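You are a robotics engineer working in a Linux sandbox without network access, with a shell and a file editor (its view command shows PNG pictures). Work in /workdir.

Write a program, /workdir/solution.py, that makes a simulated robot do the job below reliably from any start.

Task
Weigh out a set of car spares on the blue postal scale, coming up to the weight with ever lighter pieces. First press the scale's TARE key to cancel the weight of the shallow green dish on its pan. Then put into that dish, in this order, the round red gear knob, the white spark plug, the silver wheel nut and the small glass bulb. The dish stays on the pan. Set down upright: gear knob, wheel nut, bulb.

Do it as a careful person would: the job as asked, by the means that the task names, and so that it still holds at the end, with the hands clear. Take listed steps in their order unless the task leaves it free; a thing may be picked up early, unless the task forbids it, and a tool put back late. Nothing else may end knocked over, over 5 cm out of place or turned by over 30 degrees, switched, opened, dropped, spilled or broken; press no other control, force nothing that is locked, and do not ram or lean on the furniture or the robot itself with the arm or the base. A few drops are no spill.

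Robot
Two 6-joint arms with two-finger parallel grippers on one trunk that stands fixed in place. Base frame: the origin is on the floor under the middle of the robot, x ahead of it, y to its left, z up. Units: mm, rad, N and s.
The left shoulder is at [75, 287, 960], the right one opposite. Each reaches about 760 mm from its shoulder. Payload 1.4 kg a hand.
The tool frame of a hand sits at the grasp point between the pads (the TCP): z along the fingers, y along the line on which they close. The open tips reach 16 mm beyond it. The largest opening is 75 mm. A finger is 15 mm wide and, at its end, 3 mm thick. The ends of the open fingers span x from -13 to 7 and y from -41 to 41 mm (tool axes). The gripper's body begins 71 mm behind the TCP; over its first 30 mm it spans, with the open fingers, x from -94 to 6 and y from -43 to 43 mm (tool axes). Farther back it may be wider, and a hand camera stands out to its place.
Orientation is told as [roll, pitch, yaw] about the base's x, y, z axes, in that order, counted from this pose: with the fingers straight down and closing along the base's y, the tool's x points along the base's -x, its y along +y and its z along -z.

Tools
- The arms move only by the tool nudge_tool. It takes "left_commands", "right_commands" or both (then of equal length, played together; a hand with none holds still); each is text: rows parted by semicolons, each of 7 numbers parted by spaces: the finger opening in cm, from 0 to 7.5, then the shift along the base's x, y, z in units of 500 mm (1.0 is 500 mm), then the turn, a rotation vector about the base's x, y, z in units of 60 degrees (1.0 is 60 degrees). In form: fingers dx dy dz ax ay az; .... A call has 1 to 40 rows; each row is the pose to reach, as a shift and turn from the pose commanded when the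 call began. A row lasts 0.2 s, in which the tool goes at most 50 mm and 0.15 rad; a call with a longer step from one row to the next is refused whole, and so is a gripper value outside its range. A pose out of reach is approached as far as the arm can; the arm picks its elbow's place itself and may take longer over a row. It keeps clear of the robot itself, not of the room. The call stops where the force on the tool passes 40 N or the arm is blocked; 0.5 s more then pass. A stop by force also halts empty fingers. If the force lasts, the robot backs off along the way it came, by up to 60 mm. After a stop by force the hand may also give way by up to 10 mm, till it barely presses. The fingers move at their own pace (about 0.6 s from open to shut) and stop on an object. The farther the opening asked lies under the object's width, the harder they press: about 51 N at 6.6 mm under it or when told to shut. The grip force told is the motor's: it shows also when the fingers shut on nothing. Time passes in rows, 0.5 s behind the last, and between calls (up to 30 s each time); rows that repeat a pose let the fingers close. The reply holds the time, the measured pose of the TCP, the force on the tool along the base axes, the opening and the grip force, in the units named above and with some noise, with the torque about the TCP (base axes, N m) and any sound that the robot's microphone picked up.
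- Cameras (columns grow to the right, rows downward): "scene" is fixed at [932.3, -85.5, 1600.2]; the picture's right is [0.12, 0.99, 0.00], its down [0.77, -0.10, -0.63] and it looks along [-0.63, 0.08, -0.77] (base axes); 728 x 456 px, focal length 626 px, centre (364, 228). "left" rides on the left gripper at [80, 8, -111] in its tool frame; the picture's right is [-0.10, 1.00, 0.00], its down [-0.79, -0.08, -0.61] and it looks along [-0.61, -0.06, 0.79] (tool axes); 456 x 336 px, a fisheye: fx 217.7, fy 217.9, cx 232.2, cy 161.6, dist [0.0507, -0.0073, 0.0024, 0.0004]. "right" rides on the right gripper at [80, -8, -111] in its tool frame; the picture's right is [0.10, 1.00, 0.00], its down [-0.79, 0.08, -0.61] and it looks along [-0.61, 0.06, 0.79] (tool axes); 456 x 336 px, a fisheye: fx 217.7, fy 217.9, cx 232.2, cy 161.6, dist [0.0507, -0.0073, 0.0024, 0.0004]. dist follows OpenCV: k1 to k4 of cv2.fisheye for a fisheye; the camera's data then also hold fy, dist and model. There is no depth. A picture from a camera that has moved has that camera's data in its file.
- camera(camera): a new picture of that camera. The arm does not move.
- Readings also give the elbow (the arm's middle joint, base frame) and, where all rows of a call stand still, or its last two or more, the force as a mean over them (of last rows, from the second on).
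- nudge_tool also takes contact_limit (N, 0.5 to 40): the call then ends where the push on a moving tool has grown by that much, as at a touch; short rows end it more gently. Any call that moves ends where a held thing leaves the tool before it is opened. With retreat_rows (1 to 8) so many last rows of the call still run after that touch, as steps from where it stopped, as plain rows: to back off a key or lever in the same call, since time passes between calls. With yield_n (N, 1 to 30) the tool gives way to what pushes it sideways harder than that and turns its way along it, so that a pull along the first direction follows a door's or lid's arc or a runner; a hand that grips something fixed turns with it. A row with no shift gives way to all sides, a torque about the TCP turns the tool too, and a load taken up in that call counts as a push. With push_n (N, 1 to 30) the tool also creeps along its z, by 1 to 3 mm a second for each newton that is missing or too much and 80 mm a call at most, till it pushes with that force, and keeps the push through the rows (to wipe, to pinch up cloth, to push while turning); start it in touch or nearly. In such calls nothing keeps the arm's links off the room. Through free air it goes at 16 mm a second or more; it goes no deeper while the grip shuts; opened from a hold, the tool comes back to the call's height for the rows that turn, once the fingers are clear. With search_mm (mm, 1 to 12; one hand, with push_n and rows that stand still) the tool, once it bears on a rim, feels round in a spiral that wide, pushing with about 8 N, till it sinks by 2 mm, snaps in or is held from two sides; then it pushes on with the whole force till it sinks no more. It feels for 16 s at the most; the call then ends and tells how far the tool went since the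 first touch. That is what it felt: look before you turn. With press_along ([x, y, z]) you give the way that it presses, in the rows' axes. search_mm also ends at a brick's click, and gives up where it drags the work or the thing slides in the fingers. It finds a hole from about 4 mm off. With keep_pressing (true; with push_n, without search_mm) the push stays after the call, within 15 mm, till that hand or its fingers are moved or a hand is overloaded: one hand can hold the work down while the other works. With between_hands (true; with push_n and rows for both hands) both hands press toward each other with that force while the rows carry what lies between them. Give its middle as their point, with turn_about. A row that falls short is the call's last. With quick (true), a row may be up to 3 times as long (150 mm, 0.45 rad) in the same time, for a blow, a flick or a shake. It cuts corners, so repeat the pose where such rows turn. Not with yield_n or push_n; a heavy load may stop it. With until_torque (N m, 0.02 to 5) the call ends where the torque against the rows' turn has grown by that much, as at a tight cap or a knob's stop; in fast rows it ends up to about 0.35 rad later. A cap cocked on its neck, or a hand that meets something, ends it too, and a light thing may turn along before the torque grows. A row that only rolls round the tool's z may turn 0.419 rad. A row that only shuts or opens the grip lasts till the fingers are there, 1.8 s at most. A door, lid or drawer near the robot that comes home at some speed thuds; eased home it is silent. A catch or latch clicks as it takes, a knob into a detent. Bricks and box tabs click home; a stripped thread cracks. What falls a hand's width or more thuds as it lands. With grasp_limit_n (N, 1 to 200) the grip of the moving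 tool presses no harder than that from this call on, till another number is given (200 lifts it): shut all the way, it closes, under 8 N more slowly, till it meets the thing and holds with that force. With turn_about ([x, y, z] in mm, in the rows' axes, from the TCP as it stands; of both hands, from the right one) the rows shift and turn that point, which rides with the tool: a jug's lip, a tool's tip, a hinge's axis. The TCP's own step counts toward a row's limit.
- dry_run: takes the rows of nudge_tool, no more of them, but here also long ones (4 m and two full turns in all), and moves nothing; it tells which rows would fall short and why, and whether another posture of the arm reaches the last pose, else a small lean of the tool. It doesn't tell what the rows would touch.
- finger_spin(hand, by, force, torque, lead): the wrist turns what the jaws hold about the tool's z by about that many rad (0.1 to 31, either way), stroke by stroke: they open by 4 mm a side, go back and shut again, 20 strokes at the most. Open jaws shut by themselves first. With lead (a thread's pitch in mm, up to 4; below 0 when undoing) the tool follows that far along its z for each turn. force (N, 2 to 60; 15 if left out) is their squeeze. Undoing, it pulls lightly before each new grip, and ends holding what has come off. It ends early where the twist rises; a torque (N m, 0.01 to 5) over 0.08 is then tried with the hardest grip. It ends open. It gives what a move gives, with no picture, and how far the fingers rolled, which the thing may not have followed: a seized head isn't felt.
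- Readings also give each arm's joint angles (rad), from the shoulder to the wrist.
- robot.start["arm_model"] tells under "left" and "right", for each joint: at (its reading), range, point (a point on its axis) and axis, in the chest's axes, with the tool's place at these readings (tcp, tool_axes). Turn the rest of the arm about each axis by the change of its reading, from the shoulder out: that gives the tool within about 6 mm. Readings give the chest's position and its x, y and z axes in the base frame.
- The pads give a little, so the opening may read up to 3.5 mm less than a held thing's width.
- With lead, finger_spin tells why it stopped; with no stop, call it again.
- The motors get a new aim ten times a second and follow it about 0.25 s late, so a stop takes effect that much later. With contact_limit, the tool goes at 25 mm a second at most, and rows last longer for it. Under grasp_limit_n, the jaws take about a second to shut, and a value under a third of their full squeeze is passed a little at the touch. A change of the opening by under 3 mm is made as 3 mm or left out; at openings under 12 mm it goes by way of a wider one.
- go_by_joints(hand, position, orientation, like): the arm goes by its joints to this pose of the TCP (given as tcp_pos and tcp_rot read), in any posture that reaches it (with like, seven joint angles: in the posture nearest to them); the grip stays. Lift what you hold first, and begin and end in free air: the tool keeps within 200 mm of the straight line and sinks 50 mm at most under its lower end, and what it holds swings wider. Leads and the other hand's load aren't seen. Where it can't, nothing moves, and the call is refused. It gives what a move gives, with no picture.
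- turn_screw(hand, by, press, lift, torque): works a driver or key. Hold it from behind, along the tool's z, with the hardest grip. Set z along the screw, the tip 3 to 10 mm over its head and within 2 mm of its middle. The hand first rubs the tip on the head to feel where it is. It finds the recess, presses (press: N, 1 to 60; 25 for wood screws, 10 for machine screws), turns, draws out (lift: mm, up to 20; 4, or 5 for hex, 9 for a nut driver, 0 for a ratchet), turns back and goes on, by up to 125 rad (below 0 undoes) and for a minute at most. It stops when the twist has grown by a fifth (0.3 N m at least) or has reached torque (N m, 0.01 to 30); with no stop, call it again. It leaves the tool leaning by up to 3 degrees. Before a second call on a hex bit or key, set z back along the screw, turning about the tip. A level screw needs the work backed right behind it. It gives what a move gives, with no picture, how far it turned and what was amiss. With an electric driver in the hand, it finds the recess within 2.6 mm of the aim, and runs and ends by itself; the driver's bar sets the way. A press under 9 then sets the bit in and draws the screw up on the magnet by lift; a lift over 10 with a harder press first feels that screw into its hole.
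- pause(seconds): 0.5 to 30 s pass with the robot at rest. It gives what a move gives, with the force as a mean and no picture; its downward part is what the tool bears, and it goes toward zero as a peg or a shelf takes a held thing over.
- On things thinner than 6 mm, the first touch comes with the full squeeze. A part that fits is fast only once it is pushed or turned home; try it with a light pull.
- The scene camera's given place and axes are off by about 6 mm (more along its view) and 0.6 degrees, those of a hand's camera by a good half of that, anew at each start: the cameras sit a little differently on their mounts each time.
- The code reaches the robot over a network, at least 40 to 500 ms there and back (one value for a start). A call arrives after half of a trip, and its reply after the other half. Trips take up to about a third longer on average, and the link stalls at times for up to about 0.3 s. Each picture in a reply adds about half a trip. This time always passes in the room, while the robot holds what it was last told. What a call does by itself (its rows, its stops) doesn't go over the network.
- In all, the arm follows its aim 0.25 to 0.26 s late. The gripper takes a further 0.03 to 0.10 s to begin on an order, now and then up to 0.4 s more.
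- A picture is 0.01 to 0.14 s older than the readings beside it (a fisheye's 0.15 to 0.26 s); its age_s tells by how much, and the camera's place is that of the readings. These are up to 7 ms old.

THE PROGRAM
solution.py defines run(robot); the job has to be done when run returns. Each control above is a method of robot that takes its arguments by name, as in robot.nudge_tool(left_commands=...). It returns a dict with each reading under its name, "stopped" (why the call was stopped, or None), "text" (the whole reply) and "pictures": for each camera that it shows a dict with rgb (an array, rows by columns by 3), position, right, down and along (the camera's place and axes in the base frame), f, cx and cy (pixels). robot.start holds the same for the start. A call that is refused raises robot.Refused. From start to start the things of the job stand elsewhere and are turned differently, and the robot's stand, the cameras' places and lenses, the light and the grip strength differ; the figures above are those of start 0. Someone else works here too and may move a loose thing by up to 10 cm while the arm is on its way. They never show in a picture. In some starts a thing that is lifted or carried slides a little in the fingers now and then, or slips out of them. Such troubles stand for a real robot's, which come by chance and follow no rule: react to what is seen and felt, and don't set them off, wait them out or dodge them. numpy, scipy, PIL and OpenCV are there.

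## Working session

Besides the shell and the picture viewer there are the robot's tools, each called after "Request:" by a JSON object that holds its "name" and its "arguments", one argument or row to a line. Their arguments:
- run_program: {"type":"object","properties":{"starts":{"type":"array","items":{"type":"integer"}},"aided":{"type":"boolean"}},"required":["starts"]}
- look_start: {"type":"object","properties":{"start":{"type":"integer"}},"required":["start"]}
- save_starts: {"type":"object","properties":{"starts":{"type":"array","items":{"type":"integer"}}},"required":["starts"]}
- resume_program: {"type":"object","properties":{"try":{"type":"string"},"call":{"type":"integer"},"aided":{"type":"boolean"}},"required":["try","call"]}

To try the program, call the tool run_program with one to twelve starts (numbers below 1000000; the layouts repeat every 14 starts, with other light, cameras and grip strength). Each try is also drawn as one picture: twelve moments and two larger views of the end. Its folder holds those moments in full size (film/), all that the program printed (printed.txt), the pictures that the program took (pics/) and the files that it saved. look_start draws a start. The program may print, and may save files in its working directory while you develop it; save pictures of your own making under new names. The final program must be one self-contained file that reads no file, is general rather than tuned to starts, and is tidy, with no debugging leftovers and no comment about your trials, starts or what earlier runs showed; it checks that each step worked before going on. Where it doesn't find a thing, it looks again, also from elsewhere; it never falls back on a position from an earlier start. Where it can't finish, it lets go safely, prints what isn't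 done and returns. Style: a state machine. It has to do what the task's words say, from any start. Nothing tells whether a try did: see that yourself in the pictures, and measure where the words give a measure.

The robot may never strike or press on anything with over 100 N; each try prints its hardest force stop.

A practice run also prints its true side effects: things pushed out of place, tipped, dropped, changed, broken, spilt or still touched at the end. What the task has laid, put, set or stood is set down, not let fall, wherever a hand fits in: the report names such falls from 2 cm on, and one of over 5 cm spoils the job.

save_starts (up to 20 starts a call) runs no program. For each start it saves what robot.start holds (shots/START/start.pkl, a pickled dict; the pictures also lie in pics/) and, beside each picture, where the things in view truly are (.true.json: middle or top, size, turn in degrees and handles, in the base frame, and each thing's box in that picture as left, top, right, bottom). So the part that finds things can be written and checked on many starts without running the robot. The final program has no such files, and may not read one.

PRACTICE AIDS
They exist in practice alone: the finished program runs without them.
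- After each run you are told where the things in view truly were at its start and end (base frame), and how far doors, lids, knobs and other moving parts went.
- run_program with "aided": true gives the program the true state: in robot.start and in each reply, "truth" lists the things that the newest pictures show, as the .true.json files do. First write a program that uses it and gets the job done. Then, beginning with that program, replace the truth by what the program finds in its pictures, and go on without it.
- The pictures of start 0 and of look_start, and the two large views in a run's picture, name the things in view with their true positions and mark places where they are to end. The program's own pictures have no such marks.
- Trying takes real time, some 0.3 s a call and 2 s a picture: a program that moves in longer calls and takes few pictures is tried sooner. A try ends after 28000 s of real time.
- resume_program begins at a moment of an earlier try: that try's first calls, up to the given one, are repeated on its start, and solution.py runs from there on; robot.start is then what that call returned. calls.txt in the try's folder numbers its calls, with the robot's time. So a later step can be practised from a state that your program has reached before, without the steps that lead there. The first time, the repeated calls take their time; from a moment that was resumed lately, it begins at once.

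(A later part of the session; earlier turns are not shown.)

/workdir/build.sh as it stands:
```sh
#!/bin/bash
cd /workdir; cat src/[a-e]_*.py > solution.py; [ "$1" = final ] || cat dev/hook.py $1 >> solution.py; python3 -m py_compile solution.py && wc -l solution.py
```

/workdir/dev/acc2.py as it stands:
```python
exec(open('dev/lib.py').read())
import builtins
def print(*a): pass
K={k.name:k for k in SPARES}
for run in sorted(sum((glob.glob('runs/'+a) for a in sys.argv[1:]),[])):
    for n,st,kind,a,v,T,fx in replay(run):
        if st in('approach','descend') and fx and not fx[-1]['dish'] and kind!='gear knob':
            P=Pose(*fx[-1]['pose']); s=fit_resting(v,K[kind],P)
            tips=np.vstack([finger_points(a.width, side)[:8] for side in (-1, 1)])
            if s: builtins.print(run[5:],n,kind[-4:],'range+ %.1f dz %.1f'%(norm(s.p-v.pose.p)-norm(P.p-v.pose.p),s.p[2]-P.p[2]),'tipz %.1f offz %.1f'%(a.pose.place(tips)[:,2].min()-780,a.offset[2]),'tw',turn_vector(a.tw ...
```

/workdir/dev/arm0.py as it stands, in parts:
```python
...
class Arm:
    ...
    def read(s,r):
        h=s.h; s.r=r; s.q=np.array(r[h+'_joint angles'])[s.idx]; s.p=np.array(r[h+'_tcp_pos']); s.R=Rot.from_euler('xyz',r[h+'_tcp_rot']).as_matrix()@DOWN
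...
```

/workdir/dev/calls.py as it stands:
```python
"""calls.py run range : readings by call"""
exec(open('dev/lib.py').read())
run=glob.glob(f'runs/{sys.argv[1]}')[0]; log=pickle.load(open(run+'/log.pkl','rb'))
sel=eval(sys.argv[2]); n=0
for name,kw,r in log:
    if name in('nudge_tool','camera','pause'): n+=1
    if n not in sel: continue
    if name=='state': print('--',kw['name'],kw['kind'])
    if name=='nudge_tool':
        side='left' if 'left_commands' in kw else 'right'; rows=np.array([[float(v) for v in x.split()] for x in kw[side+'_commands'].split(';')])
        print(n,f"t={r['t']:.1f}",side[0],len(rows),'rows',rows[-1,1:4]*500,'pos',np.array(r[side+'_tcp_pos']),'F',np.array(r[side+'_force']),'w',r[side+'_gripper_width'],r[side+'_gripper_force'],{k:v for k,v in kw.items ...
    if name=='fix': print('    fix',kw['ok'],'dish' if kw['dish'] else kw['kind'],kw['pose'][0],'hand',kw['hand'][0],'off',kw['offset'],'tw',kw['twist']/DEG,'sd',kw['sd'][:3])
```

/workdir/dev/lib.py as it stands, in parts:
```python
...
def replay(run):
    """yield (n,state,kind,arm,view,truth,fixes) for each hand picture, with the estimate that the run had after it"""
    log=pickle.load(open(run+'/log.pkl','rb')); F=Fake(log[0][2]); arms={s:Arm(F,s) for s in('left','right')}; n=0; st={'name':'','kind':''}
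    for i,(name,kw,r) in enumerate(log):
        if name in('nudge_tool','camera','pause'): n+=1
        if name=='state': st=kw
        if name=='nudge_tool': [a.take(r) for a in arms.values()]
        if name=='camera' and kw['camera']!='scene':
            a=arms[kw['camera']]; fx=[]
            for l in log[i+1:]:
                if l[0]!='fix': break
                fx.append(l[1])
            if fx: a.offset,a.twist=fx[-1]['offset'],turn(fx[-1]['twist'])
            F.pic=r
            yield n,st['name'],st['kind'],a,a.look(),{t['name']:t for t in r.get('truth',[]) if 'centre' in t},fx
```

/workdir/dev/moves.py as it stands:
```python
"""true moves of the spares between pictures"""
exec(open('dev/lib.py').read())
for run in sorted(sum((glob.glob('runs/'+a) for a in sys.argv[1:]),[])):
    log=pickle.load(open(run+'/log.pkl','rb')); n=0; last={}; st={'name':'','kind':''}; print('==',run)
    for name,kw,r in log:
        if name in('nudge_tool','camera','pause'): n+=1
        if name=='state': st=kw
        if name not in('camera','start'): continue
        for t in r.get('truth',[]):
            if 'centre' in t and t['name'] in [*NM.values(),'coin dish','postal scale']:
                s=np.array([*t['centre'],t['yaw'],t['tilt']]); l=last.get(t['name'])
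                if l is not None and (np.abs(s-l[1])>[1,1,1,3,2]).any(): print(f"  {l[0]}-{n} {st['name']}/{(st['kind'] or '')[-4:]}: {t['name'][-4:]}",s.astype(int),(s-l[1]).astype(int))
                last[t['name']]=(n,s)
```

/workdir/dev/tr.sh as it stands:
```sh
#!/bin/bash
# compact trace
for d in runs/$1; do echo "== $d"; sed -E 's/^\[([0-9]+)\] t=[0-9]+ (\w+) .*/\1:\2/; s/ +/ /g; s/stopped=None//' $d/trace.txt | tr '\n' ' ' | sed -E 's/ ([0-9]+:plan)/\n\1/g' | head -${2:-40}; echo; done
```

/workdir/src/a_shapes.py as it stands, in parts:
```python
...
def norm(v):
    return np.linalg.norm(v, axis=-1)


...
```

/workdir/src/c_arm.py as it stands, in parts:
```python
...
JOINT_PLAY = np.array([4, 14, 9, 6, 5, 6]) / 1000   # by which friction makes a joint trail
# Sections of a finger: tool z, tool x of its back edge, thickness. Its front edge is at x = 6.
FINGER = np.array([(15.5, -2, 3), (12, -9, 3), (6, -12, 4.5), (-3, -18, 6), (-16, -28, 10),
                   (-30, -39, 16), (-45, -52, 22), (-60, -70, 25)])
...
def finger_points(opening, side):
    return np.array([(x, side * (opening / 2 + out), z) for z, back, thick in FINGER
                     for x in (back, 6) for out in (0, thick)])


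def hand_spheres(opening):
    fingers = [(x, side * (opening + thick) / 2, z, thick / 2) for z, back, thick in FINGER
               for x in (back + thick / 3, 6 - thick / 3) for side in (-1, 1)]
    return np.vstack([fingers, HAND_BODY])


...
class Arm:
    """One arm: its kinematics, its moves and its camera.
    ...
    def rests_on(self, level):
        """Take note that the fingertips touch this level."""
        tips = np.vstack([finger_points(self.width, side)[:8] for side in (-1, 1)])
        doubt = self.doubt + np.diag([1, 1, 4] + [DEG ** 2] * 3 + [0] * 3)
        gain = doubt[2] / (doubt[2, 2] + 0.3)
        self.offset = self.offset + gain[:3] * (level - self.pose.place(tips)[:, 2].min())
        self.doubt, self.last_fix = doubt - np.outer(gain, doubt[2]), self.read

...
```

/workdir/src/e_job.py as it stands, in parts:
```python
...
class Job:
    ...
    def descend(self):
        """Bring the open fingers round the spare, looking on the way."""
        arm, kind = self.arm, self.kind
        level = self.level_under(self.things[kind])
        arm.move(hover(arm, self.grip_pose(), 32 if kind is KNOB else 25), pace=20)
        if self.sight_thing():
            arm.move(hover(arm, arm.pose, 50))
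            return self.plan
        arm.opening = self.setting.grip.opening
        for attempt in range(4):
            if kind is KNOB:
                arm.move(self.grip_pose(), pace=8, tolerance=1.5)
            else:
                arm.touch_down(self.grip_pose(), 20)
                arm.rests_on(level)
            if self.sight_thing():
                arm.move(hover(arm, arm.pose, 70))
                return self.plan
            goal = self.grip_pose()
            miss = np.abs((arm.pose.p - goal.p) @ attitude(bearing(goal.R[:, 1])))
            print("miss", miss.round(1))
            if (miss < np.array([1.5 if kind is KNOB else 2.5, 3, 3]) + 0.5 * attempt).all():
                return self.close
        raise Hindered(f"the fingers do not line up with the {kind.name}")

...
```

```bash
cd /workdir && export OMP_NUM_THREADS=1 && python dev/acc2.py '014*' '013*' | cut -c1-100 | head -60; python dev/calls.py '014_start3' 'range(50,64)' | cut -c1-200
```

```text
014_start3 39 plug range+ -2.2 dz 1.5 tipz 77.0 offz -2.4 tw [0.1 0.2 2.1] mount [  83.9  -10.7 -113
014_start3 41 plug range+ -6.6 dz 3.0 tipz 29.9 offz -2.0 tw [-0.3 -0.3  2.3] mount [  83.9  -10.7 -
014_start3 49 plug range+ -0.1 dz -0.1 tipz 0.4 offz -2.3 tw [-0.3 -0.1  2.2] mount [  83.9  -10.7 -
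014_start3 68  nut range+ -2.2 dz 1.8 tipz 86.5 offz 1.2 tw [0.4 1.3 0. ] mount [  83.1    8.6 -110.
014_start3 70  nut range+ -2.2 dz 1.8 tipz 84.0 offz 0.1 tw [0.3 1.3 0.1] mount [  83.     8.6 -110.
014_start3 72  nut range+ -3.3 dz 2.2 tipz 23.3 offz -0.2 tw [0.2 1.4 0.1] mount [  83.     8.6 -110
014_start3 77  nut range+ 2.9 dz -1.7 tipz 0.3 offz -2.1 tw [0.4 1.4 0.1] mount [  83.     8.6 -110.
014_start3 95 bulb range+ 1.8 dz -1.5 tipz 91.4 offz 3.4 tw [ 1.   0.8 -0.2] mount [  83.1    8.6 -1
014_start3 97 bulb range+ 3.1 dz -1.7 tipz 21.5 offz 2.3 tw [ 1.4  0.7 -0.4] mount [  83.1    8.6 -1
014_start3 103 bulb range+ 10.2 dz -4.3 tipz 0.3 offz -0.6 tw [ 1.2  0.6 -0.2] mount [  83.1    8.6 
014_start5 40 plug range+ 6.0 dz -4.4 tipz 92.3 offz -5.7 tw [ 1.6  2.8 -0.9] mount [  79.9   -6.8 -
014_start5 42 plug range+ 3.2 dz -1.8 tipz 29.4 offz -2.1 tw [ 2.   2.7 -1.2] mount [  79.9   -6.8 -
014_start5 50 plug range+ 5.7 dz -2.4 tipz -0.0 offz -3.5 tw [ 1.8  2.6 -1. ] mount [  79.9   -6.8 -
014_start5 58 plug range+ 3.9 dz -3.0 tipz 85.3 offz -2.7 tw [ 2.   2.5 -1.1] mount [  79.9   -6.8 -
014_start5 60 plug range+ -2.3 dz 0.8 tipz 22.6 offz -2.6 tw [ 2.   2.4 -1.1] mount [  79.9   -6.8 -
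014_start5 63 plug range+ -2.1 dz 1.8 tipz 88.7 offz -4.1 tw [ 1.9  2.3 -0.5] mount [  79.9   -6.8 -
014_start5 65 plug range+ 3.2 dz -1.7 tipz 27.3 offz -3.3 tw [ 2.6  1.9 -0.5] mount [  79.9   -6.8 -
014_start5 73 plug range+ -0.1 dz 0.1 tipz 0.2 offz -4.0 tw [ 2.3  2.  -0.3] mount [  79.9   -6.8 -1
014_start5 82 plug range+ 7.2 dz -3.1 tipz 0.0 offz -3.9 tw [ 2.3  1.8 -0.4] mount [  79.9   -6.8 -1
014_start5 102  nut range+ -2.2 dz 1.7 tipz 78.3 offz 7.6 tw [ 0.3 -1.6  2.5] mount [  81.9    8.3 -
014_start5 104  nut range+ -3.3 dz 2.0 tipz 20.2 offz 5.0 tw [ 0.5 -1.7  2.5] mount [  81.9    8.3 -
014_start5 109  nut range+ 4.2 dz -2.6 tipz 0.7 offz 1.9 tw [ 0.3 -1.4  2.4] mount [  81.9    8.3 -1
014_start5 114  nut range+ 7.4 dz -4.1 tipz 0.5 offz 1.4 tw [ 0.4 -1.5  2.5] mount [  81.9    8.3 -1
014_start5 130 bulb range+ -7.8 dz 5.5 tipz 86.4 offz 4.2 tw [ 0.7 -1.7  2.5] mount [  81.9    8.4 -
014_start5 132 bulb range+ -0.1 dz 0.1 tipz 26.0 offz 4.1 tw [ 0.7 -1.7  2.5] mount [  81.9    8.3 -
014_start5 138 bulb range+ 2.7 dz -1.4 tipz 0.6 offz 2.0 tw [ 0.5 -1.4  2.4] mount [  81.9    8.3 -1
014_start5 146 bulb range+ 4.3 dz -1.8 tipz 0.6 offz 1.9 tw [ 0.8 -1.7  2.8] mount [  81.9    8.3 -1
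50 t=89.8 r 3 rows [0. 0. 0.] pos [ 635.3 -239.5  799.6] F [-2.4 -0.4 -0.8] w 14.5 16.8 {'grasp_limit_n': 20} 
-- carry spark plug
51 t=91.4 r 5 rows [ 3.2 -0.5 30.8] pos [ 634.1 -240.1  816.2] F [-0.8  0.7 -2.2] w 14.5 16.2  
52 t=95.6 r 16 rows [-43.6 201.1  45.5] pos [595.  -43.7 867.1] F [10.7  4.8 -1.1] w 14.5 16.7  
-- set_down spark plug
    fix True dish [569.1 -12.4 819. ] hand [601.7 -39.7 866.3] off [ 6.7  4.  -0.8] tw [-0.3  0.8  2.1] sd [0.6 0.7 0.5]
54 t=97.3 r 4 rows [  1.8   9.3 -16.3] pos [594.9 -33.4 847.3] F [ 8.   3.7 -1.3] w 14.5 16.5  
    fix True dish [569.1 -12.4 819. ] hand [601.7 -28.6 844.1] off [ 6.8  4.8 -3.2] tw [-0.   0.5  2.2] sd [1.1 0.7 0.5]
56 t=98.9 r 3 rows [ 0.1 -4.7 -8.3] pos [596.3 -34.8 853.2] F [-5.9 -2.5 -0.6] w 14.5 16.2  
57 t=100.7 r 6 rows [ -2.7  -1.3 -14.2] pos [594.5 -35.8 842.1] F [-4.7 -2.8 -0.1] w 14.5 16.5  
58 t=102.2 r 4 rows [-1.4 -0.7 -7. ] pos [594.6 -36.1 841.7] F [-6.7 -3.6  0.6] w 14.5 16.3  
59 t=103.2 r 2 rows [ 3.3  2.8 17.3] pos [593.8 -35.7 843.9] F [-5.7 -3.1 -1.7] w 14.5 16.5  
60 t=104.6 r 3 rows [0. 0. 0.] pos [595.  -35.2 842.8] F [ 5.5  3.5 -0.3] w 29.6 0.1  
61 t=105.8 r 3 rows [-1.3 -0.1 17.8] pos [596.8 -33.6 867.2] F [9.4 4.9 0.6] w 29.6 0.1  
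62 t=107.2 r 4 rows [ 3.6  1.8 29.5] pos [597.8 -32.9 882.8] F [ 5.   3.1 -0.4] w 29.6 0.0  
-- inspect spark plug
-- plan wheel nut
-- approach wheel nut
```

```bash
cd /workdir && export OMP_NUM_THREADS=1 && for r in 014_start3 014_start5; do python dev/calls.py $r 'range(0,200)' | grep -B2 -A1 ' 2 rows \[ *-\?[0-9.]* *-\?[0-9.]* *\(1[0-9]\|2[0-9]\)\.' | grep rows | cut -c1-110; done | head -70
```

```text
10 t=20.2 r 5 rows [0. 0. 0.] pos [460.4 -70.2 824.9] F [4.2 2.4 7.9] w 0.0 43.8 {'push_n': 10, 'press_along':
11 t=21.4 r 3 rows [ 3.5  1.8 36.4] pos [458.1 -72.9 833.2] F [-3.1 -1.9 -2.2] w 0.0 43.5  
12 t=22.5 r 2 rows [ 1.6  5.7 19.2] pos [460.7 -66.8 850.8] F [ 0.2 -0.6 -1.8] w 0.0 44.2  
31 t=58.6 r 6 rows [ -2.5  -1.4 -13.2] pos [522.5 -41.  853. ] F [-2.4 -1.8  0. ] w 42.6 16.6  
32 t=60.0 r 4 rows [-1.5 -0.8 -6.9] pos [522.8 -40.9 852.7] F [-2.7 -1.9  2.4] w 42.6 17.2  
33 t=61.2 r 2 rows [ 5.6  2.  17.3] pos [523.5 -40.9 854. ] F [-1.4 -1.  -0.8] w 42.6 16.7  
34 t=62.6 r 3 rows [0. 0. 0.] pos [525.5 -40.7 856.6] F [-1.8 -1.3 -1.4] w 56.8 0.1  
46 t=83.7 r 6 rows [-2.9 -0.4 -9.7] pos [ 634.9 -239.6  798.4] F [4.3 0.4 4.1] w 44.7 0.1  
47 t=85.2 r 4 rows [-2.2 -0.3 -6.9] pos [ 634.8 -239.8  797.9] F [-0.5  0.   4.1] w 44.7 0.1  
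48 t=86.2 r 2 rows [ 5.9  1.7 15.7] pos [ 635.5 -238.4  799.3] F [12.3  1.5 -0.1] w 44.7 0.2  
57 t=100.7 r 6 rows [ -2.7  -1.3 -14.2] pos [594.5 -35.8 842.1] F [-4.7 -2.8 -0.1] w 14.5 16.5  
58 t=102.2 r 4 rows [-1.4 -0.7 -7. ] pos [594.6 -36.1 841.7] F [-6.7 -3.6  0.6] w 14.5 16.3  
59 t=103.2 r 2 rows [ 3.3  2.8 17.3] pos [593.8 -35.7 843.9] F [-5.7 -3.1 -1.7] w 14.5 16.5  
60 t=104.6 r 3 rows [0. 0. 0.] pos [595.  -35.2 842.8] F [ 5.5  3.5 -0.3] w 29.6 0.1  
74 t=132.8 l 6 rows [-4.6  0.5 -9.9] pos [429.8 261.9 798.7] F [-1.3 -0.7  2.5] w 49.9 0.1  
75 t=134.2 l 4 rows [-3.4  0.4 -6.9] pos [429.7 261.7 798.2] F [-3.6  0.   7.2] w 49.9 0.1  
76 t=135.3 l 2 rows [ 7.3 -1.7 13.1] pos [430.2 261.1 799.1] F [-2.4 -0.2 -1. ] w 49.9 0.1  
87 t=151.3 l 4 rows [-1.4  0.9 -6.9] pos [517.4  -3.1 841. ] F [-4.8  3.9  1.2] w 19.4 13.3  
88 t=152.7 l 4 rows [-1.5  1.  -6.9] pos [517.5  -2.9 840.7] F [ 0.3 -0.6  3.7] w 19.4 13.0  
89 t=153.7 l 2 rows [ 6.5 -1.5 19.9] pos [518.3  -2.2 841.7] F [-0.5 -0.9 -1. ] w 19.4 13.3  
90 t=155.1 l 3 rows [0. 0. 0.] pos [518.4  -2.4 842.9] F [-3.8  1.7 -1.5] w 33.6 0.1  
100 t=169.4 l 6 rows [ -8.5   0.5 -22.9] pos [514.1 226.4 797. ] F [-2.   0.1  1.8] w 49.3 0.0  
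101 t=170.8 l 4 rows [-2.8  0.2 -6.9] pos [514.  225.9 796.2] F [-5.5 -0.6  3.6] w 49.3 0.0  
102 t=171.8 l 2 rows [ 6.3 -2.  17.4] pos [514.5 225.5 797.5] F [6.6 0.2 0.6] w 49.3 0.1  
114 t=188.9 l 6 rows [ -2.    1.2 -10.9] pos [561.7  -9.9 844.1] F [-3.5  2.   1.1] w 17.7 8.0  
115 t=190.3 l 4 rows [-1.4  0.8 -7. ] pos [562.2 -10.6 842. ] F [-6.7  4.3  2. ] w 17.7 6.9  
116 t=191.3 l 2 rows [ 3.4 -2.7 13.1] pos [562.4 -11.3 844.9] F [-8.   5.2 -0.9] w 17.7 7.3  
117 t=193.1 l 3 rows [0. 0. 0.] pos [562.3 -11.4 845.2] F [ 0.9 -0.2  0.3] w 33.6 0.0  
10 t=19.9 r 5 rows [0. 0. 0.] pos [493.6 -42.4 829. ] F [2.2 0.8 5.5] w 0.0 43.0 {'push_n': 10, 'press_along':
11 t=21.1 r 3 rows [ 5.7 -2.8 38.2] pos [493.9 -44.7 843.8] F [-3.  -1.1 -1.3] w 0.0 43.7  
12 t=22.1 r 2 rows [-0.  3. 14.] pos [496.8 -42.4 858.2] F [-1.   0.  -1.6] w 0.0 42.9  
32 t=58.0 r 4 rows [-1.1 -0.6 -7. ] pos [629.1  30.8 859.3] F [0.4 1.  0.7] w 43.1 16.1  
33 t=59.4 r 4 rows [-1.1 -0.7 -7. ] pos [629.3  31.3 857.5] F [2.2 1.2 0.3] w 43.1 16.6  
34 t=60.4 r 2 rows [ 3.1  3.9 22. ] pos [630.1  32.6 859.6] F [11.6  6.5 -0.1] w 43.1 16.9  
35 t=61.8 r 3 rows [0. 0. 0.] pos [631.   33.  862.5] F [-2.  -0.8 -1.2] w 57.1 0.1  
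47 t=82.2 r 6 rows [ -8.   -1.3 -23. ] pos [ 526.9 -272.4  799.8] F [-0.6  0.1  2.8] w 45.1 0.0  
48 t=83.6 r 4 rows [-2.7 -0.4 -6.9] pos [ 526.5 -272.1  799.1] F [-3.9 -0.9  4.1] w 45.1 0.0  
49 t=84.6 r 2 rows [ 6.3  0.6 14.2] pos [ 526.8 -272.7  800.1] F [-2.8 -0.1  0.3] w 45.1 0.1  
70 t=124.5 r 4 rows [-2.4 -0.1 -6.9] pos [ 575.4 -314.3  799.8] F [-7.1 -0.4  2.3] w 45.6 0.0  
71 t=125.9 r 4 rows [-2.5 -0.2 -6.9] pos [ 575.5 -314.5  799.3] F [-4.5 -0.7  4.2] w 45.6 0.2  
72 t=126.9 r 2 rows [ 8.6 -0.4 21.3] pos [ 575.9 -315.7  800.8] F [-0.9  0.2  1. ] w 45.6 0.1  
79 t=135.8 r 4 rows [-2.4 -0.2 -6.9] pos [ 578.2 -312.9  799.7] F [-3.2 -0.4  2.4] w 45.6 0.1  
80 t=137.2 r 4 rows [-2.5 -0.2 -6.9] pos [ 578.2 -313.   799.3] F [-2.6 -1.1  5.4] w 45.6 0.2  
81 t=138.2 r 2 rows [ 7.2 -1.2 21. ] pos [ 578.3 -313.6  800.4] F [-1.1 -1.2  0.3] w 45.6 0.0  
91 t=153.4 r 6 rows [ -2.2  -1.4 -13.2] pos [572.9   2.6 850.3] F [7.7 4.5 2. ] w 14.6 17.0  
92 t=154.8 r 4 rows [-1.3 -0.8 -6.9] pos [573.9   2.5 848.9] F [-1.1 -1.4  2.8] w 14.6 16.5  
93 t=155.8 r 2 rows [ 8.1  3.4 17. ] pos [574.4   2.6 850.2] F [-3.  -2.7 -0.8] w 14.6 17.2  
94 t=157.2 r 3 rows [0. 0. 0.] pos [574.4   2.7 850.3] F [-3.6 -1.9 -1.5] w 29.4 0.2  
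106 t=178.4 l 6 rows [-3.4  0.4 -9.1] pos [525.2 240.6 795.1] F [-4.7  0.6  1.8] w 49.8 0.1  
107 t=179.8 l 4 rows [-2.7  0.3 -6.9] pos [525.2 240.9 794.9] F [-3.  -0.4  4.6] w 49.8 0.0  
108 t=180.8 l 2 rows [ 6.9 -1.9 15.4] pos [525.4 240.3 795.5] F [-2.7  0.8  0.5] w 50.1 0.1  
111 t=184.5 l 6 rows [ -7.9   0.9 -22.1] pos [518.9 243.3 795.4] F [-0.7  0.1  2. ] w 50.1 0.1  
112 t=185.9 l 4 rows [-2.8  0.3 -6.9] pos [518.8 243.3 795. ] F [-3.4  0.1  4.5] w 50.1 0.1  
113 t=186.9 l 2 rows [ 5.2 -1.7 13.6] pos [519.  243.1 795.7] F [ 5.9 -1.3  0.3] w 50.1 0.0  
122 t=200.9 l 6 rows [ -2.4   1.4 -12. ] pos [549.2  20.6 836.8] F [-2.2  0.8  2. ] w 19.6 14.6  
123 t=202.3 l 4 rows [-1.5  0.9 -7. ] pos [549.2  20.4 836.4] F [-4.2  2.9  3.7] w 19.6 14.5  
124 t=203.3 l 2 rows [ 4.6 -0.8 14.3] pos [549.5  19.4 837.8] F [-3.   1.8 -0.3] w 19.6 14.8  
125 t=204.7 l 3 rows [0. 0. 0.] pos [551.4  20.  837.3] F [ 3.4 -3.3  2.1] w 33.6 0.1  
135 t=218.7 l 6 rows [ -7.2   1.8 -23.4] pos [558.9 162.  796. ] F [-3.3  1.6  1.6] w 51.0 0.0  
136 t=220.1 l 4 rows [-2.4  0.6 -7. ] pos [558.9 162.5 794.7] F [-3.4  0.7  2.7] w 51.0 0.1  
137 t=221.1 l 2 rows [ 4.   0.6 12. ] pos [559.6 163.4 795.4] F [-0.4  0.1  0.7] w 51.0 0.0  
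143 t=228.1 l 6 rows [ -7.6   1.8 -23.4] pos [550.3 167.6 794.7] F [-1.7  0.9  2.9] w 51.0 0.1  
144 t=229.5 l 4 rows [-2.5  0.6 -6.9] pos [550.2 167.7 794.4] F [-4.2  1.2  4.2] w 51.0 0.0  
145 t=230.5 l 2 rows [ 6.6  0.3 14.6] pos [550.7 168.5 795.2] F [-1.4 -0.5 -0.3] w 51.0 0.1  
156 t=247.7 l 6 rows [ -2.3   1.1 -10.9] pos [593.8  36.9 835.5] F [-4.8  2.2  2.2] w 17.6 6.7  
157 t=249.1 l 4 rows [-1.6  0.8 -6.9] pos [594.   37.2 835.3] F [-7.4  3.9  1.6] w 17.6 6.4  
158 t=250.1 l 2 rows [ 6.4 -4.2 19.9] pos [595.   36.8 836.5] F [ 3.5 -2.6  1.5] w 17.6 7.1  
159 t=251.3 l 3 rows [0. 0. 0.] pos [596.   36.1 836.5] F [ 2.7 -1.8  2. ] w 33.6 0.0  
```

```bash
cd /workdir && export OMP_NUM_THREADS=1 && cat > dev/mounts.py <<'E'
exec(open('dev/lib.py').read())
out=[]
for run in sorted(glob.glob('runs/01[0-9]*')+glob.glob('runs/00[89]*')):
    if not os.path.exists(run+'/log.pkl'): continue
    A={}
    try:
        for n,st,kind,a,v,T,fx in replay(run): A[a.side]=a
    except Exception as e: print(run,e); continue
    for s,a in A.items():
        g=Arm(a.robot,s).mount.p; tip=np.array([5.2,0,16])
        if min(map(len,a.tip_rays.values()))>1:
            print(run[5:],s,g,a.mount.p-g,'%.1f'%(norm(a.mount.p-tip)-norm(g-tip))); out.append([*(a.mount.p-g),norm(a.mount.p-tip)-norm(g-tip)])
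print(np.mean(out,0),np.std(out,0))
E
python dev/mounts.py
```

```text
009_start0 right [  81.    -8.3 -109.8] [-5.4  1.8  0.2] -3.0
011_start1 right [  81.2   -8.2 -109.9] [ 2.3  1.9 -5. ] 5.3
011_start1 left [  79.8    6.8 -112.2] [-0.1  2.6 -1.4] 1.3
012_start1 right [  81.2   -8.2 -109.9] [ 2.3  1.9 -5.2] 5.5
012_start1 left [  79.8    6.8 -112.2] [-0.   2.6 -1.4] 1.4
012_start2 right [  81.3   -8.  -110. ] [-0.6 -1.1 -4.2] 3.4
012_start2 left [  80.2    6.8 -112.5] [-3.6  0.6  7. ] -7.9
012_start3 right [  81.3   -8.7 -109.9] [ 2.6 -2.  -3.8] 4.7
012_start3 left [  80.2    6.6 -112.1] [2.8 2.  2. ] -0.2
013_start3 right [  81.3   -8.7 -109.9] [ 2.6 -2.  -3.7] 4.6
013_start5 right [  81.1   -8.2 -110. ] [-1.3  1.5  1.1] -1.6
014_start3 right [  81.3   -8.7 -109.9] [ 2.6 -2.1 -3.8] 4.7
014_start3 left [  80.2    6.6 -112.1] [2.8 2.  1.9] -0.0
014_start5 right [  81.1   -8.2 -110. ] [-1.2  1.4  1.1] -1.7
[ 0.4  0.8 -1.1  1.2] [2.5 1.7 3.4 3.7]
```

```bash
cd /workdir && python - <<'E'
import re
p='src/c_arm.py'; s=open(p).read()
s=s.replace("Its front edge is at x = 6.","Its front edge is at x = 7.").replace("[(15.5, -2, 3), (12","[(16, -2, 3), (12")
s=s.replace("for x in (back, 6) for out","for x in (back, 7) for out").replace("6 - thick / 3","7 - thick / 3")
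s=s.replace("gain[:3] * (level - self.pose","gain[:3] * (level + 1 - self.pose")
open(p,'w').write(s)
p='src/e_job.py'; s=open(p).read()
s=s.replace("2.5, 3, 3])","2.5, 3, 4])")
open(p,'w').write(s)
E
./build.sh
```

```text
1590 solution.py
```

Request:
{"name": "run_program", "arguments": {
  "starts": [6,7,8,9,10,11,13,14],
  "aided": true
}}

```text
start 6: the program ran to its end; ended at 268 s after 157 calls; force stops 0; side effects: none; picture: runs/015_start6/film.png
truly, at the start (base frame, mm): postal scale tare key middle [402.0, -47.0, 809.0], slid to -0.0 (shut 0.0, open 3.0); gear knob middle [453.0, -233.0, 804.0], turned -2.0 degrees; coin dish top [511.0, 18.0, 819.0], turned 5.0 degrees; spark plug middle [555.0, -200.0, 789.0], turned 170.0 degrees; wheel nut middle [430.0, 162.0, 793.0], turned 72.0 degrees; tail lamp bulb middle [394.0, 325.0, 790.0], turned -15.0 degrees; postal scale middle [484.0, 15.0, 798.0], turned -85.0 degrees; coin dish middle [511.0, 18.0, 822.0], turned 5.0 degrees; rubber stamp middle [665.0, -80.0, 819.0], turned -85.0 degrees; envelope middle [674.0, 111.0, 782.0], turned -83.0 degrees
truly, at the end (base frame, mm): postal scale tare key middle [402.0, -47.0, 809.0], slid to -0.0 (shut 0.0, open 3.0); gear knob middle [480.0, -4.0, 844.0], turned 46.0 degrees; coin dish top [513.0, 18.0, 819.0], turned 5.0 degrees; spark plug middle [554.0, 18.0, 829.0], turned 138.0 degrees; wheel nut middle [468.0, 32.0, 833.0], turned 41.0 degrees; tail lamp bulb middle [520.0, 39.0, 830.0], turned -121.0 degrees; envelope middle [652.0, 371.0, 782.0], turned -89.0 degrees; coin dish middle [513.0, 18.0, 822.0], turned 5.0 degrees; postal scale middle [484.0, 15.0, 798.0], turned -85.0 degrees
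truly, parts that move: postal scale tare key slides from 0 (shut) to 3 (open) mm: -0 at the start, -0 to 3 on the way, -0 at the end; postage meter print key slides from 0 (shut) to 3 (open) mm: -0 at the start, -0 to -0 on the way, -0 at the end; postage meter rate key slides from 0 (shut) to 3 (open) mm: -0 at the start, -0 to -0 on the way, -0 at the end
set_down: the dish is not where it was
Done.

start 7: the program ran to its end; ended at 206 s after 100 calls; force stops 0; side effects: none; picture: runs/015_start7/film.png
truly, at the start (base frame, mm): postal scale tare key middle [441.0, -77.0, 809.0], slid to -0.0 (shut 0.0, open 3.0); gear knob middle [412.0, -175.0, 804.0], turned -161.0 degrees; coin dish top [560.0, -33.0, 819.0], turned -6.0 degrees; spark plug middle [474.0, -318.0, 789.0], turned 101.0 degrees; wheel nut middle [540.0, 139.0, 793.0], turned -98.0 degrees; tail lamp bulb middle [511.0, 195.0, 790.0], turned 174.0 degrees; postal scale middle [533.0, -31.0, 798.0], turned -96.0 degrees; coin dish middle [560.0, -33.0, 822.0], turned -6.0 degrees; rubber stamp middle [693.0, -157.0, 819.0], turned -96.0 degrees
truly, at the end (base frame, mm): postal scale tare key middle [441.0, -77.0, 809.0], slid to -0.0 (shut 0.0, open 3.0); gear knob middle [603.0, -47.0, 844.0], turned -124.0 degrees; coin dish top [560.0, -33.0, 819.0], turned -6.0 degrees; spark plug middle [539.0, -53.0, 829.0], turned 102.0 degrees; wheel nut middle [540.0, 139.0, 793.0], turned -98.0 degrees; tail lamp bulb middle [511.0, 195.0, 790.0], turned 174.0 degrees; postal scale middle [533.0, -31.0, 798.0], turned -96.0 degrees; coin dish middle [560.0, -33.0, 822.0], turned -6.0 degrees; rubber stamp middle [693.0, -157.0, 819.0], turned -96.0 degrees
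truly, parts that move: postal scale tare key slides from 0 (shut) to 3 (open) mm: -0 at the start, -0 to 3 on the way, -0 at the end; postage meter print key slides from 0 (shut) to 3 (open) mm: -0 at the start, -0 to -0 on the way, -0 at the end; postage meter rate key slides from 0 (shut) to 3 (open) mm: -0 at the start, -0 to -0 on the way, -0 at the end
descend: the wheel nut is not to be seen
approach: the wheel nut is not to be seen
Giving up: the wheel nut is out of reach
Not done: wheel nut, bulb

start 8: the program ran to its end; ended at 275 s after 99 calls; force stops 1, the hardest at 40 N; side effects: gear knob tipped; picture: runs/015_start8/film.png
truly, at the start (base frame, mm): postal scale tare key middle [436.0, -41.0, 809.0], slid to -0.0 (shut 0.0, open 3.0); gear knob middle [444.0, -183.0, 804.0], turned -167.0 degrees; coin dish top [546.0, 23.0, 819.0], turned 4.0 degrees; spark plug middle [560.0, -107.0, 789.0], turned -87.0 degrees; wheel nut middle [385.0, 236.0, 793.0], turned -11.0 degrees; tail lamp bulb middle [606.0, 176.0, 790.0], turned -129.0 degrees; postal scale middle [518.0, 21.0, 798.0], turned -86.0 degrees; coin dish middle [546.0, 23.0, 822.0], turned 4.0 degrees
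truly, at the end (base frame, mm): postal scale tare key middle [441.0, -43.0, 809.0], slid to -0.0 (shut 0.0, open 3.0); gear knob middle [638.0, -194.0, 799.0], turned -133.0 degrees; coin dish top [552.0, -15.0, 819.0], turned 4.0 degrees; spark plug middle [559.0, -104.0, 789.0], turned -88.0 degrees; wheel nut middle [385.0, 236.0, 793.0], turned -11.0 degrees; tail lamp bulb middle [606.0, 176.0, 790.0], turned -129.0 degrees; postal scale middle [522.0, 19.0, 798.0], turned -85.0 degrees; envelope middle [690.0, 374.0, 782.0], turned -90.0 degrees; coin dish middle [552.0, -15.0, 822.0], turned 4.0 degrees
truly, parts that move: postal scale tare key slides from 0 (shut) to 3 (open) mm: -0 at the start, -0 to 3 on the way, -0 at the end; postage meter print key slides from 0 (shut) to 3 (open) mm: -0 at the start, -0 to -0 on the way, -0 at the end; postage meter rate key slides from 0 (shut) to 3 (open) mm: -0 at the start, -0 to -0 on the way, -0 at the end
descend: a pose is out of the left arm's reach
descend: stopped in row 4 (right hand): the force on the tool passed its limit at 40 N (the readings are from after the stop); the commanded pose is now the measured one
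Giving up: too many tries to find everything
Not done: spark plug, wheel nut, bulb

start 9: the program ran to its end; ended at 246 s after 131 calls; force stops 0; side effects: none; picture: runs/015_start9/film.png
truly, at the start (base frame, mm): postal scale tare key middle [410.0, -53.0, 809.0], slid to -0.0 (shut 0.0, open 3.0); gear knob middle [382.0, -218.0, 804.0], turned 89.0 degrees; coin dish top [521.0, 8.0, 819.0], turned 3.0 degrees; spark plug middle [536.0, -325.0, 789.0], turned -80.0 degrees; wheel nut middle [407.0, 171.0, 793.0], turned -90.0 degrees; tail lamp bulb middle [419.0, 302.0, 790.0], turned 169.0 degrees; postal scale middle [493.0, 6.0, 798.0], turned -87.0 degrees; coin dish middle [521.0, 8.0, 822.0], turned 3.0 degrees; rubber stamp middle [672.0, -94.0, 819.0], turned -87.0 degrees; envelope middle [686.0, 97.0, 782.0], turned -85.0 degrees
truly, at the end (base frame, mm): postal scale tare key middle [410.0, -53.0, 809.0], slid to -0.0 (shut 0.0, open 3.0); gear knob middle [479.0, -12.0, 844.0], turned 128.0 degrees; coin dish top [524.0, 8.0, 819.0], turned 3.0 degrees; spark plug middle [551.0, -6.0, 829.0], turned -74.0 degrees; wheel nut middle [479.0, 34.0, 833.0], turned -155.0 degrees; tail lamp bulb middle [541.0, 26.0, 830.0], turned 74.0 degrees; envelope middle [672.0, 357.0, 782.0], turned -91.0 degrees; postal scale middle [493.0, 6.0, 798.0], turned -87.0 degrees; coin dish middle [524.0, 8.0, 822.0], turned 3.0 degrees; rubber stamp middle [672.0, -94.0, 819.0], turned -87.0 degrees
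truly, parts that move: postal scale tare key slides from 0 (shut) to 3 (open) mm: -0 at the start, -0 to 3 on the way, -0 at the end; postage meter print key slides from 0 (shut) to 3 (open) mm: -0 at the start, -0 to -0 on the way, -0 at the end; postage meter rate key slides from 0 (shut) to 3 (open) mm: -0 at the start, -0 to -0 on the way, -0 at the end
Done.

start 10: the program ran to its end; ended at 112 s after 73 calls; force stops 0; side effects: none; picture: runs/015_start10/film.png
truly, at the start (base frame, mm): postal scale tare key middle [420.0, -87.0, 809.0], slid to -0.0 (shut 0.0, open 3.0); gear knob middle [530.0, -215.0, 804.0], turned -160.0 degrees; coin dish top [537.0, -40.0, 819.0], turned -4.0 degrees; spark plug middle [437.0, -321.0, 789.0], turned 50.0 degrees; wheel nut middle [408.0, 201.0, 793.0], turned -65.0 degrees; tail lamp bulb middle [532.0, 122.0, 790.0], turned 120.0 degrees; postal scale middle [510.0, -38.0, 798.0], turned -94.0 degrees; coin dish middle [537.0, -40.0, 822.0], turned -4.0 degrees; rubber stamp middle [674.0, -160.0, 819.0], turned -94.0 degrees
truly, at the end (base frame, mm): postal scale tare key middle [420.0, -87.0, 809.0], slid to -0.0 (shut 0.0, open 3.0); gear knob middle [585.0, -28.0, 844.0], turned -147.0 degrees; coin dish top [538.0, -42.0, 819.0], turned -3.0 degrees; spark plug middle [516.0, -61.0, 829.0], turned 103.0 degrees; wheel nut middle [408.0, 201.0, 793.0], turned -65.0 degrees; tail lamp bulb middle [532.0, 122.0, 790.0], turned 120.0 degrees; coin dish middle [538.0, -42.0, 822.0], turned -3.0 degrees; postal scale middle [510.0, -38.0, 798.0], turned -94.0 degrees; rubber stamp middle [674.0, -160.0, 819.0], turned -94.0 degrees
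truly, parts that move: postal scale tare key slides from 0 (shut) to 3 (open) mm: -0 at the start, -0 to 3 on the way, -0 at the end; postage meter print key slides from 0 (shut) to 3 (open) mm: -0 at the start, -0 to -0 on the way, -0 at the end; postage meter rate key slides from 0 (shut) to 3 (open) mm: -0 at the start, -0 to -0 on the way, -0 at the end
Giving up: the wheel nut is out of reach
Not done: wheel nut, bulb

start 11: the program ran to its end; ended at 270 s after 157 calls; force stops 0; side effects: none; picture: runs/015_start11/film.png
truly, at the start (base frame, mm): postal scale tare key middle [438.0, -24.0, 809.0], slid to -0.0 (shut 0.0, open 3.0); gear knob middle [412.0, -253.0, 804.0], turned 70.0 degrees; coin dish top [549.0, 36.0, 819.0], turned 3.0 degrees; spark plug middle [607.0, -190.0, 789.0], turned 49.0 degrees; wheel nut middle [428.0, 322.0, 793.0], turned 92.0 degrees; tail lamp bulb middle [592.0, 274.0, 790.0], turned -103.0 degrees; postal scale middle [522.0, 35.0, 798.0], turned -87.0 degrees; coin dish middle [549.0, 36.0, 822.0], turned 3.0 degrees; rubber stamp middle [699.0, -67.0, 819.0], turned -87.0 degrees
truly, at the end (base frame, mm): postal scale tare key middle [438.0, -24.0, 809.0], slid to -0.0 (shut 0.0, open 3.0); gear knob middle [516.0, 15.0, 844.0], turned 117.0 degrees; coin dish top [549.0, 36.0, 819.0], turned 3.0 degrees; spark plug middle [584.0, 24.0, 827.0], turned -123.0 degrees; wheel nut middle [504.0, 60.0, 833.0], turned -28.0 degrees; tail lamp bulb middle [558.0, 54.0, 830.0], turned -116.0 degrees; postal scale middle [522.0, 35.0, 798.0], turned -87.0 degrees; coin dish middle [549.0, 36.0, 822.0], turned 3.0 degrees; envelope middle [703.0, 384.0, 782.0], turned -91.0 degrees
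truly, parts that move: postal scale tare key slides from 0 (shut) to 3 (open) mm: -0 at the start, -0 to 3 on the way, -0 at the end; postage meter print key slides from 0 (shut) to 3 (open) mm: -0 at the start, -0 to -0 on the way, -0 at the end; postage meter rate key slides from 0 (shut) to 3 (open) mm: -0 at the start, -0 to -0 on the way, -0 at the end
carry: stopped in row 5 (right hand): the held thing left the tool; the commanded pose is now the measured one
approach: the wheel nut is not to be seen
Done.

start 13: the program ran to its end; ended at 168 s after 105 calls; force stops 0; side effects: gear knob tipped; picture: runs/015_start13/film.png
truly, at the start (base frame, mm): postal scale tare key middle [437.0, -99.0, 809.0], slid to -0.0 (shut 0.0, open 3.0); gear knob middle [396.0, -328.0, 804.0], turned 21.0 degrees; coin dish top [554.0, -49.0, 819.0], turned -2.0 degrees; spark plug middle [613.0, -364.0, 789.0], turned 17.0 degrees; wheel nut middle [548.0, 99.0, 793.0], turned -42.0 degrees; tail lamp bulb middle [625.0, 228.0, 790.0], turned -42.0 degrees; postal scale middle [526.0, -47.0, 798.0], turned -92.0 degrees; coin dish middle [554.0, -49.0, 822.0], turned -2.0 degrees; rubber stamp middle [694.0, -165.0, 819.0], turned -92.0 degrees
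truly, at the end (base frame, mm): postal scale tare key middle [437.0, -99.0, 809.0], slid to -0.0 (shut 0.0, open 3.0); gear knob middle [522.0, -66.0, 839.0], turned 105.0 degrees; coin dish top [551.0, -49.0, 819.0], turned -2.0 degrees; spark plug middle [575.0, -29.0, 829.0], turned 103.0 degrees; wheel nut middle [513.0, -18.0, 833.0], turned -21.0 degrees; tail lamp bulb middle [625.0, 228.0, 790.0], turned -42.0 degrees; postal scale middle [526.0, -47.0, 798.0], turned -92.0 degrees; coin dish middle [551.0, -49.0, 822.0], turned -2.0 degrees; rubber stamp middle [694.0, -165.0, 819.0], turned -92.0 degrees
truly, parts that move: postal scale tare key slides from 0 (shut) to 3 (open) mm: -0 at the start, -0 to 3 on the way, -0 at the end; postage meter print key slides from 0 (shut) to 3 (open) mm: -0 at the start, -0 to -0 on the way, -0 at the end
Giving up: the bulb is out of reach
Not done: bulb

start 14: the program ran to its end; ended at 70 s after 29 calls; force stops 0; side effects: gear knob tipped; gear knob was let fall 3 cm into its place; picture: runs/015_start14/film.png
truly, at the start (base frame, mm): postal scale tare key middle [410.0, -78.0, 809.0], slid to -0.0 (shut 0.0, open 3.0); gear knob middle [457.0, -282.0, 804.0], turned -74.0 degrees; coin dish top [523.0, -21.0, 819.0], turned 1.0 degrees; spark plug middle [524.0, -333.0, 789.0], turned -171.0 degrees; wheel nut middle [382.0, 277.0, 793.0], turned -122.0 degrees; tail lamp bulb middle [504.0, 308.0, 790.0], turned 75.0 degrees; postal scale middle [495.0, -22.0, 798.0], turned -89.0 degrees; coin dish middle [523.0, -21.0, 822.0], turned 1.0 degrees; rubber stamp middle [670.0, -128.0, 819.0], turned -89.0 degrees; envelope middle [691.0, 63.0, 782.0], turned -87.0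 degrees
truly, at the end (base frame, mm): postal scale tare key middle [410.0, -78.0, 809.0], slid to -0.0 (shut 0.0, open 3.0); gear knob middle [522.0, -193.0, 799.0], turned -49.0 degrees; coin dish top [523.0, -21.0, 819.0], turned 1.0 degrees; spark plug middle [524.0, -333.0, 789.0], turned -171.0 degrees; wheel nut middle [382.0, 277.0, 793.0], turned -122.0 degrees; tail lamp bulb middle [504.0, 308.0, 790.0], turned 75.0 degrees; postal scale middle [495.0, -22.0, 798.0], turned -89.0 degrees; coin dish middle [523.0, -21.0, 822.0], turned 1.0 degrees; envelope middle [685.0, 323.0, 782.0], turned -93.0 degrees; rubber stamp middle [670.0, -128.0, 819.0], turned -89.0 degrees
truly, parts that move: postal scale tare key slides from 0 (shut) to 3 (open) mm: -0 at the start, -0 to 3 on the way, -0 at the end
carry: stopped in row 6 (right hand): the held thing left the tool; the commanded pose is now the measured one
Giving up: the gear knob is out of reach
Not done: gear knob, spark plug, wheel nut, bulb
```

```bash
cd /workdir && export OMP_NUM_THREADS=1 && dev/tr.sh '015_start8' 12 | cut -c1-700; python dev/moves.py 015_start8; dev/tr.sh '015_start13' 12 | cut -c1-700; python dev/moves.py 015_start13; dev/tr.sh '015_start14' 12 | cut -c1-700; python dev/moves.py 015_start14
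```

```text
== runs/015_start8
0:survey fit 1.0 1:tare dish 0.94 dish 0.76 dish 0.76 display 61  [15]  ['heard: click'] dish 0.9 display 34
14:plan  left lean 30 twist 315 open 75 cost 3.3/4.2 at [44. 20. 19.] thing [ 439. -172. 810.] 14:approach dish 0.86 fit 0.99 19:descend fit 0.99 descend: a pose is out of the left arm's reach 21:recover 22:survey fit 1.0
24:plan  right lean 38 twist 15 open 75 cost 5.2/6.1 at [ 44. -20. 19.] thing [ 439. -172. 810.] 24:approach fit 0.98 26:descend fit 1.0 fit 0.88 miss [0.1 0.5 1.1] 31:close width 42.9 32:carry 34:set_down dish 0.74 dish 0.57 held 0.79 slid [-0.3 -0.3 0.9] -0.0 rest [4.2 4.2 7.7] 48:inspect fit 0.97
49:plan  right lean 15 twist 180 open 28 cost 9.0/15.7 at [-23. -30. 9.] thing [545. -97. 789.] 49:approach fit 0.49 51:descend fit 0.4 fit 0.23 fit 0.32  [94] stopped=stopped in row 4 (right hand): the force on the tool passed its limit at 40 N (the readings are from after the stop); the commanded pose is now the measured one [] descend: stopped in row 4 (right hand): the force on the tool passed its limit at 40 N (the readings are from after the stop); the commanded pose is now the measured one 62:recover 63:survey 66:survey 69:survey 72:survey 75:survey 78:survey 81:survey 84:survey 87:survey 90:survey 93:survey 96:survey 99:survey Giving up: too many tries to find everything 99:finish No
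== runs/015_start8
  31-35 set_down/knob: knob [ 594    3  875 -138    1] [150 186  71  29   1]
  35-40 set_down/knob: knob [ 593   12  858 -137    2] [ -1   9 -17   1   1]
  40-49 inspect/knob: knob [ 595   13  844 -138    0] [  2   1 -14  -1  -2]
  53-61 descend/plug: knob [ 638 -194  799 -133   68] [  43 -207  -45    5   68]
  53-61 descend/plug: plug [ 559 -105  789  -88    0] [-1  2  0 -1  0]
  53-61 descend/plug: dish [552 -18 832   4  14] [  6 -41  10   0  14]
  53-61 descend/plug: cale [523  12 815 -85  14] [ 5 -9 17  1 14]
  61-69 survey/plug: cale [522  19 798 -85   0] [ -1   7 -17   0 -14]
  61-69 survey/plug: dish [552 -15 822   4   0] [  0   3 -10   0 -14]
== runs/015_start13
0:survey fit 0.98 1:tare dish 0.82 dish 0.78 dish 0.8 display 60  [15]  ['heard: click'] dish 0.85 display 34
14:plan  right lean 22 twist 0 open 75 cost 0.6/1.0 at [-33. -20. 19.] thing [ 393. -321. 810.] 14:approach fit 1.0 16:descend fit 0.96 fit 0.92 miss [0.1 4.8 2.5] fit 0.93 miss [0.8 0.6 1.2] 28:close width 43.0 29:carry 31:set_down dish 0.86 dish 0.78 held 0.88 slid [ 0.5 -0.1 -0.2] 0.0 rest [3.3 2. 9.1] 41:inspect fit 1.0
42:plan  right lean 38 twist 0 open 46 cost 6.6/6.7 at [23. 17. 9.] thing [ 613. -365. 789.] 42:approach fit 0.43 44:descend fit 0.43 fit 0.39 miss [2.4 0.9 0.7] 53:close width 14.7 54:carry 56:set_down dish 0.93 dish 0.67 held 0.36 slid [-1. 2.7 7.7] 12.0 rest [3.4 1.8 4.9] 70:inspect fit 0.39
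71:plan  left lean 22 twist 270 open 50 cost 1.2/2.5 at [-44. 30. 14.] thing [541. 104. 789.] 71:approach dish 0.76 rival 0.22 fit 0.31 76:descend rival 0.25 fit 0.38 rival 0.32 fit 0.37 miss [2.8 3.3 0.3] rival 0.33 fit 0.35 miss [1.4 0.2 0.8] 90:close width 19.6 91:carry 93:set_down dish 0.88 dish 0.83 held 0.37 slid [ 2.1 2. -5.5] -5.0 rest [ 3.2 -1. -0.1] 103:inspect rival 0.23 fit 0.32
104:plan Giving up: the bulb is out of reach 104:finish Not done: bulb 
== runs/015_start13
  28-32 set_down/knob: knob [509 -68 873  78   3] [113 260  69  57   3]
  32-34 set_down/knob: knob [522 -62 847  78   1] [ 13   6 -26   0  -2]
  34-42 inspect/knob: knob [522 -63 844  78   0] [ 0 -1 -3  0 -1]
  53-57 set_down/plug: plug [567 -32 872 102   1] [-46 332  83  85   1]
  57-62 set_down/plug: knob [524 -64 839 103  68] [ 2 -1 -5 25 68]
  57-62 set_down/plug: plug [580 -28 843 102   1] [ 13   4 -29   0   0]
  62-71 inspect/plug: plug [577 -29 829 102   0] [ -3  -1 -14   0  -1]
  90-94 set_down/ nut:  nut [503 -12 872 -22   1] [ -45 -111   79   20    1]
  94-96 set_down/ nut:  nut [510 -18 834 -21   1] [  7  -6 -38   1   0]
  96-104 inspect/ nut: knob [522 -66 839 105  68] [-2 -1  0  1  0]
  96-104 inspect/ nut: plug [575 -29 829 103   0] [-2  0  0  1  0]
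  96-104 inspect/ nut:  nut [513 -18 833 -21   0] [ 3  0 -1  0 -1]
  96-104 inspect/ nut: dish [551 -49 822  -2   0] [-3  0  0  0  0]
== runs/015_start14
0:survey fit 1.0 1:tare dish 0.88 dish 0.78 dish 0.77 display 59  [15]  ['heard: click'] dish 0.89 display 34
14:plan  right lean 30 twist 0 open 75 cost 2.2/2.2 at [44. 10. 19.] thing [ 453. -294. 810.] 14:approach fit 0.99 16:descend fit 0.92 fit 0.76 miss [1.4 0.9 0.6] 22:close width 43.0 23:carry  [39] stopped=stopped in row 6 (right hand): the held thing left the tool; the commanded pose is now the measured one [] carry: stopped in row 6 (right hand): the held thing left the tool; the commanded pose is now the measured one 25:recover 27:survey fit 0.93
29:plan Giving up: the gear knob is out of reach 29:finish Not done: gear knob, spark plug, wheel nut, bulb 
== runs/015_start14
  22-29 survey/knob: knob [ 522 -193  799  -49   68] [65 89 -5 25 68]
```

```bash
cd /workdir && export OMP_NUM_THREADS=1 && python dev/calls.py 015_start8 'range(49,64)' | cut -c1-150; python dev/show.py 015_start8 'range(49,64)' 3 1.2
```

```text
-- plan spark plug
-- approach spark plug
50 t=108.0 r 15 rows [ -52.1 -120.7  -20.2] pos [ 543.5 -100.4  882.5] F [7.7 3.  0.9] w 74.9 0.0  
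    fix True spark plug [544.6 -99.3 789. ] hand [541.8 -92.  883.2] off [-1.7  8.4  0.7] tw [ 0.9  1.  -2.5] sd [4.1 3.6 4.5]
-- descend spark plug
52 t=110.3 r 5 rows [  1.5  -5.5 -61.6] pos [ 543.4 -107.2  833.4] F [-2.8 -0.2  2.6] w 74.9 0.1  
    fix True spark plug [544.8 -99.3 789. ] hand [540.7 -98.3 834.5] off [-2.7  8.9  1.1] tw [ 0.9  0.8 -2.5] sd [4.1 3.5 3.2]
54 t=113.6 r 5 rows [  2.4  -2.1 -27.9] pos [545.6 -94.6 831.1] F [-9.2 -2.7  8.4] w 38.9 0.2  
55 t=115.3 r 5 rows [  2.4 -12.3 -22.9] pos [546.3 -91.2 830.1] F [-5.8  0.9 15.3] w 27.7 1.1  
56 t=117.1 r 5 rows [  0.8 -15.5 -21.6] pos [546.9 -92.2 828.6] F [-7.8  2.5 21.2] w 28.1 1.3  
57 t=118.8 r 5 rows [  0.7 -15.1 -20.5] pos [547.3 -93.  827.4] F [-8.8  2.7 28.4] w 28.1 2.6  
58 t=120.7 r 6 rows [ -8.7  -3.4 -29.8] pos [ 550.5 -102.3  815.1] F [-11.6   2.   32.1] w 27.7 1.0  
59 t=122.3 r 4 rows [-2.2 -0.9 -6.8] pos [ 550.2 -102.4  814.1] F [-8.4  2.8 34.8] w 27.7 1.2  
60 t=123.4 r 2 rows [15.5 -1.4 33. ] pos [ 553.6 -102.2  822.5] F [-11.4   3.9  26.7] w 28.1 2.4  
    fix True spark plug [524.9 -81.3 789. ] hand [562.6 -91.8 799. ] off [  9.   10.4 -23.5] tw [ 0.8  1.1 -2.5] sd [3.8 3.6 0.8]
62 t=125.8 r 4 rows [-8.4 -5.1 87.4] pos [ 551.9 -125.   816.7] F [-4.9 -2.4  1.1] w 27.7 0.1  stopped in row 4 (right hand): the force on the tool pa
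-- recover spark plug
63 t=129.1 r 13 rows [ 18.1   6.9 116.5] pos [ 570.7 -120.2  923.4] F [-0.5 -0.4 -0.8] w 27.7 0.0  
-- survey spark plug
```

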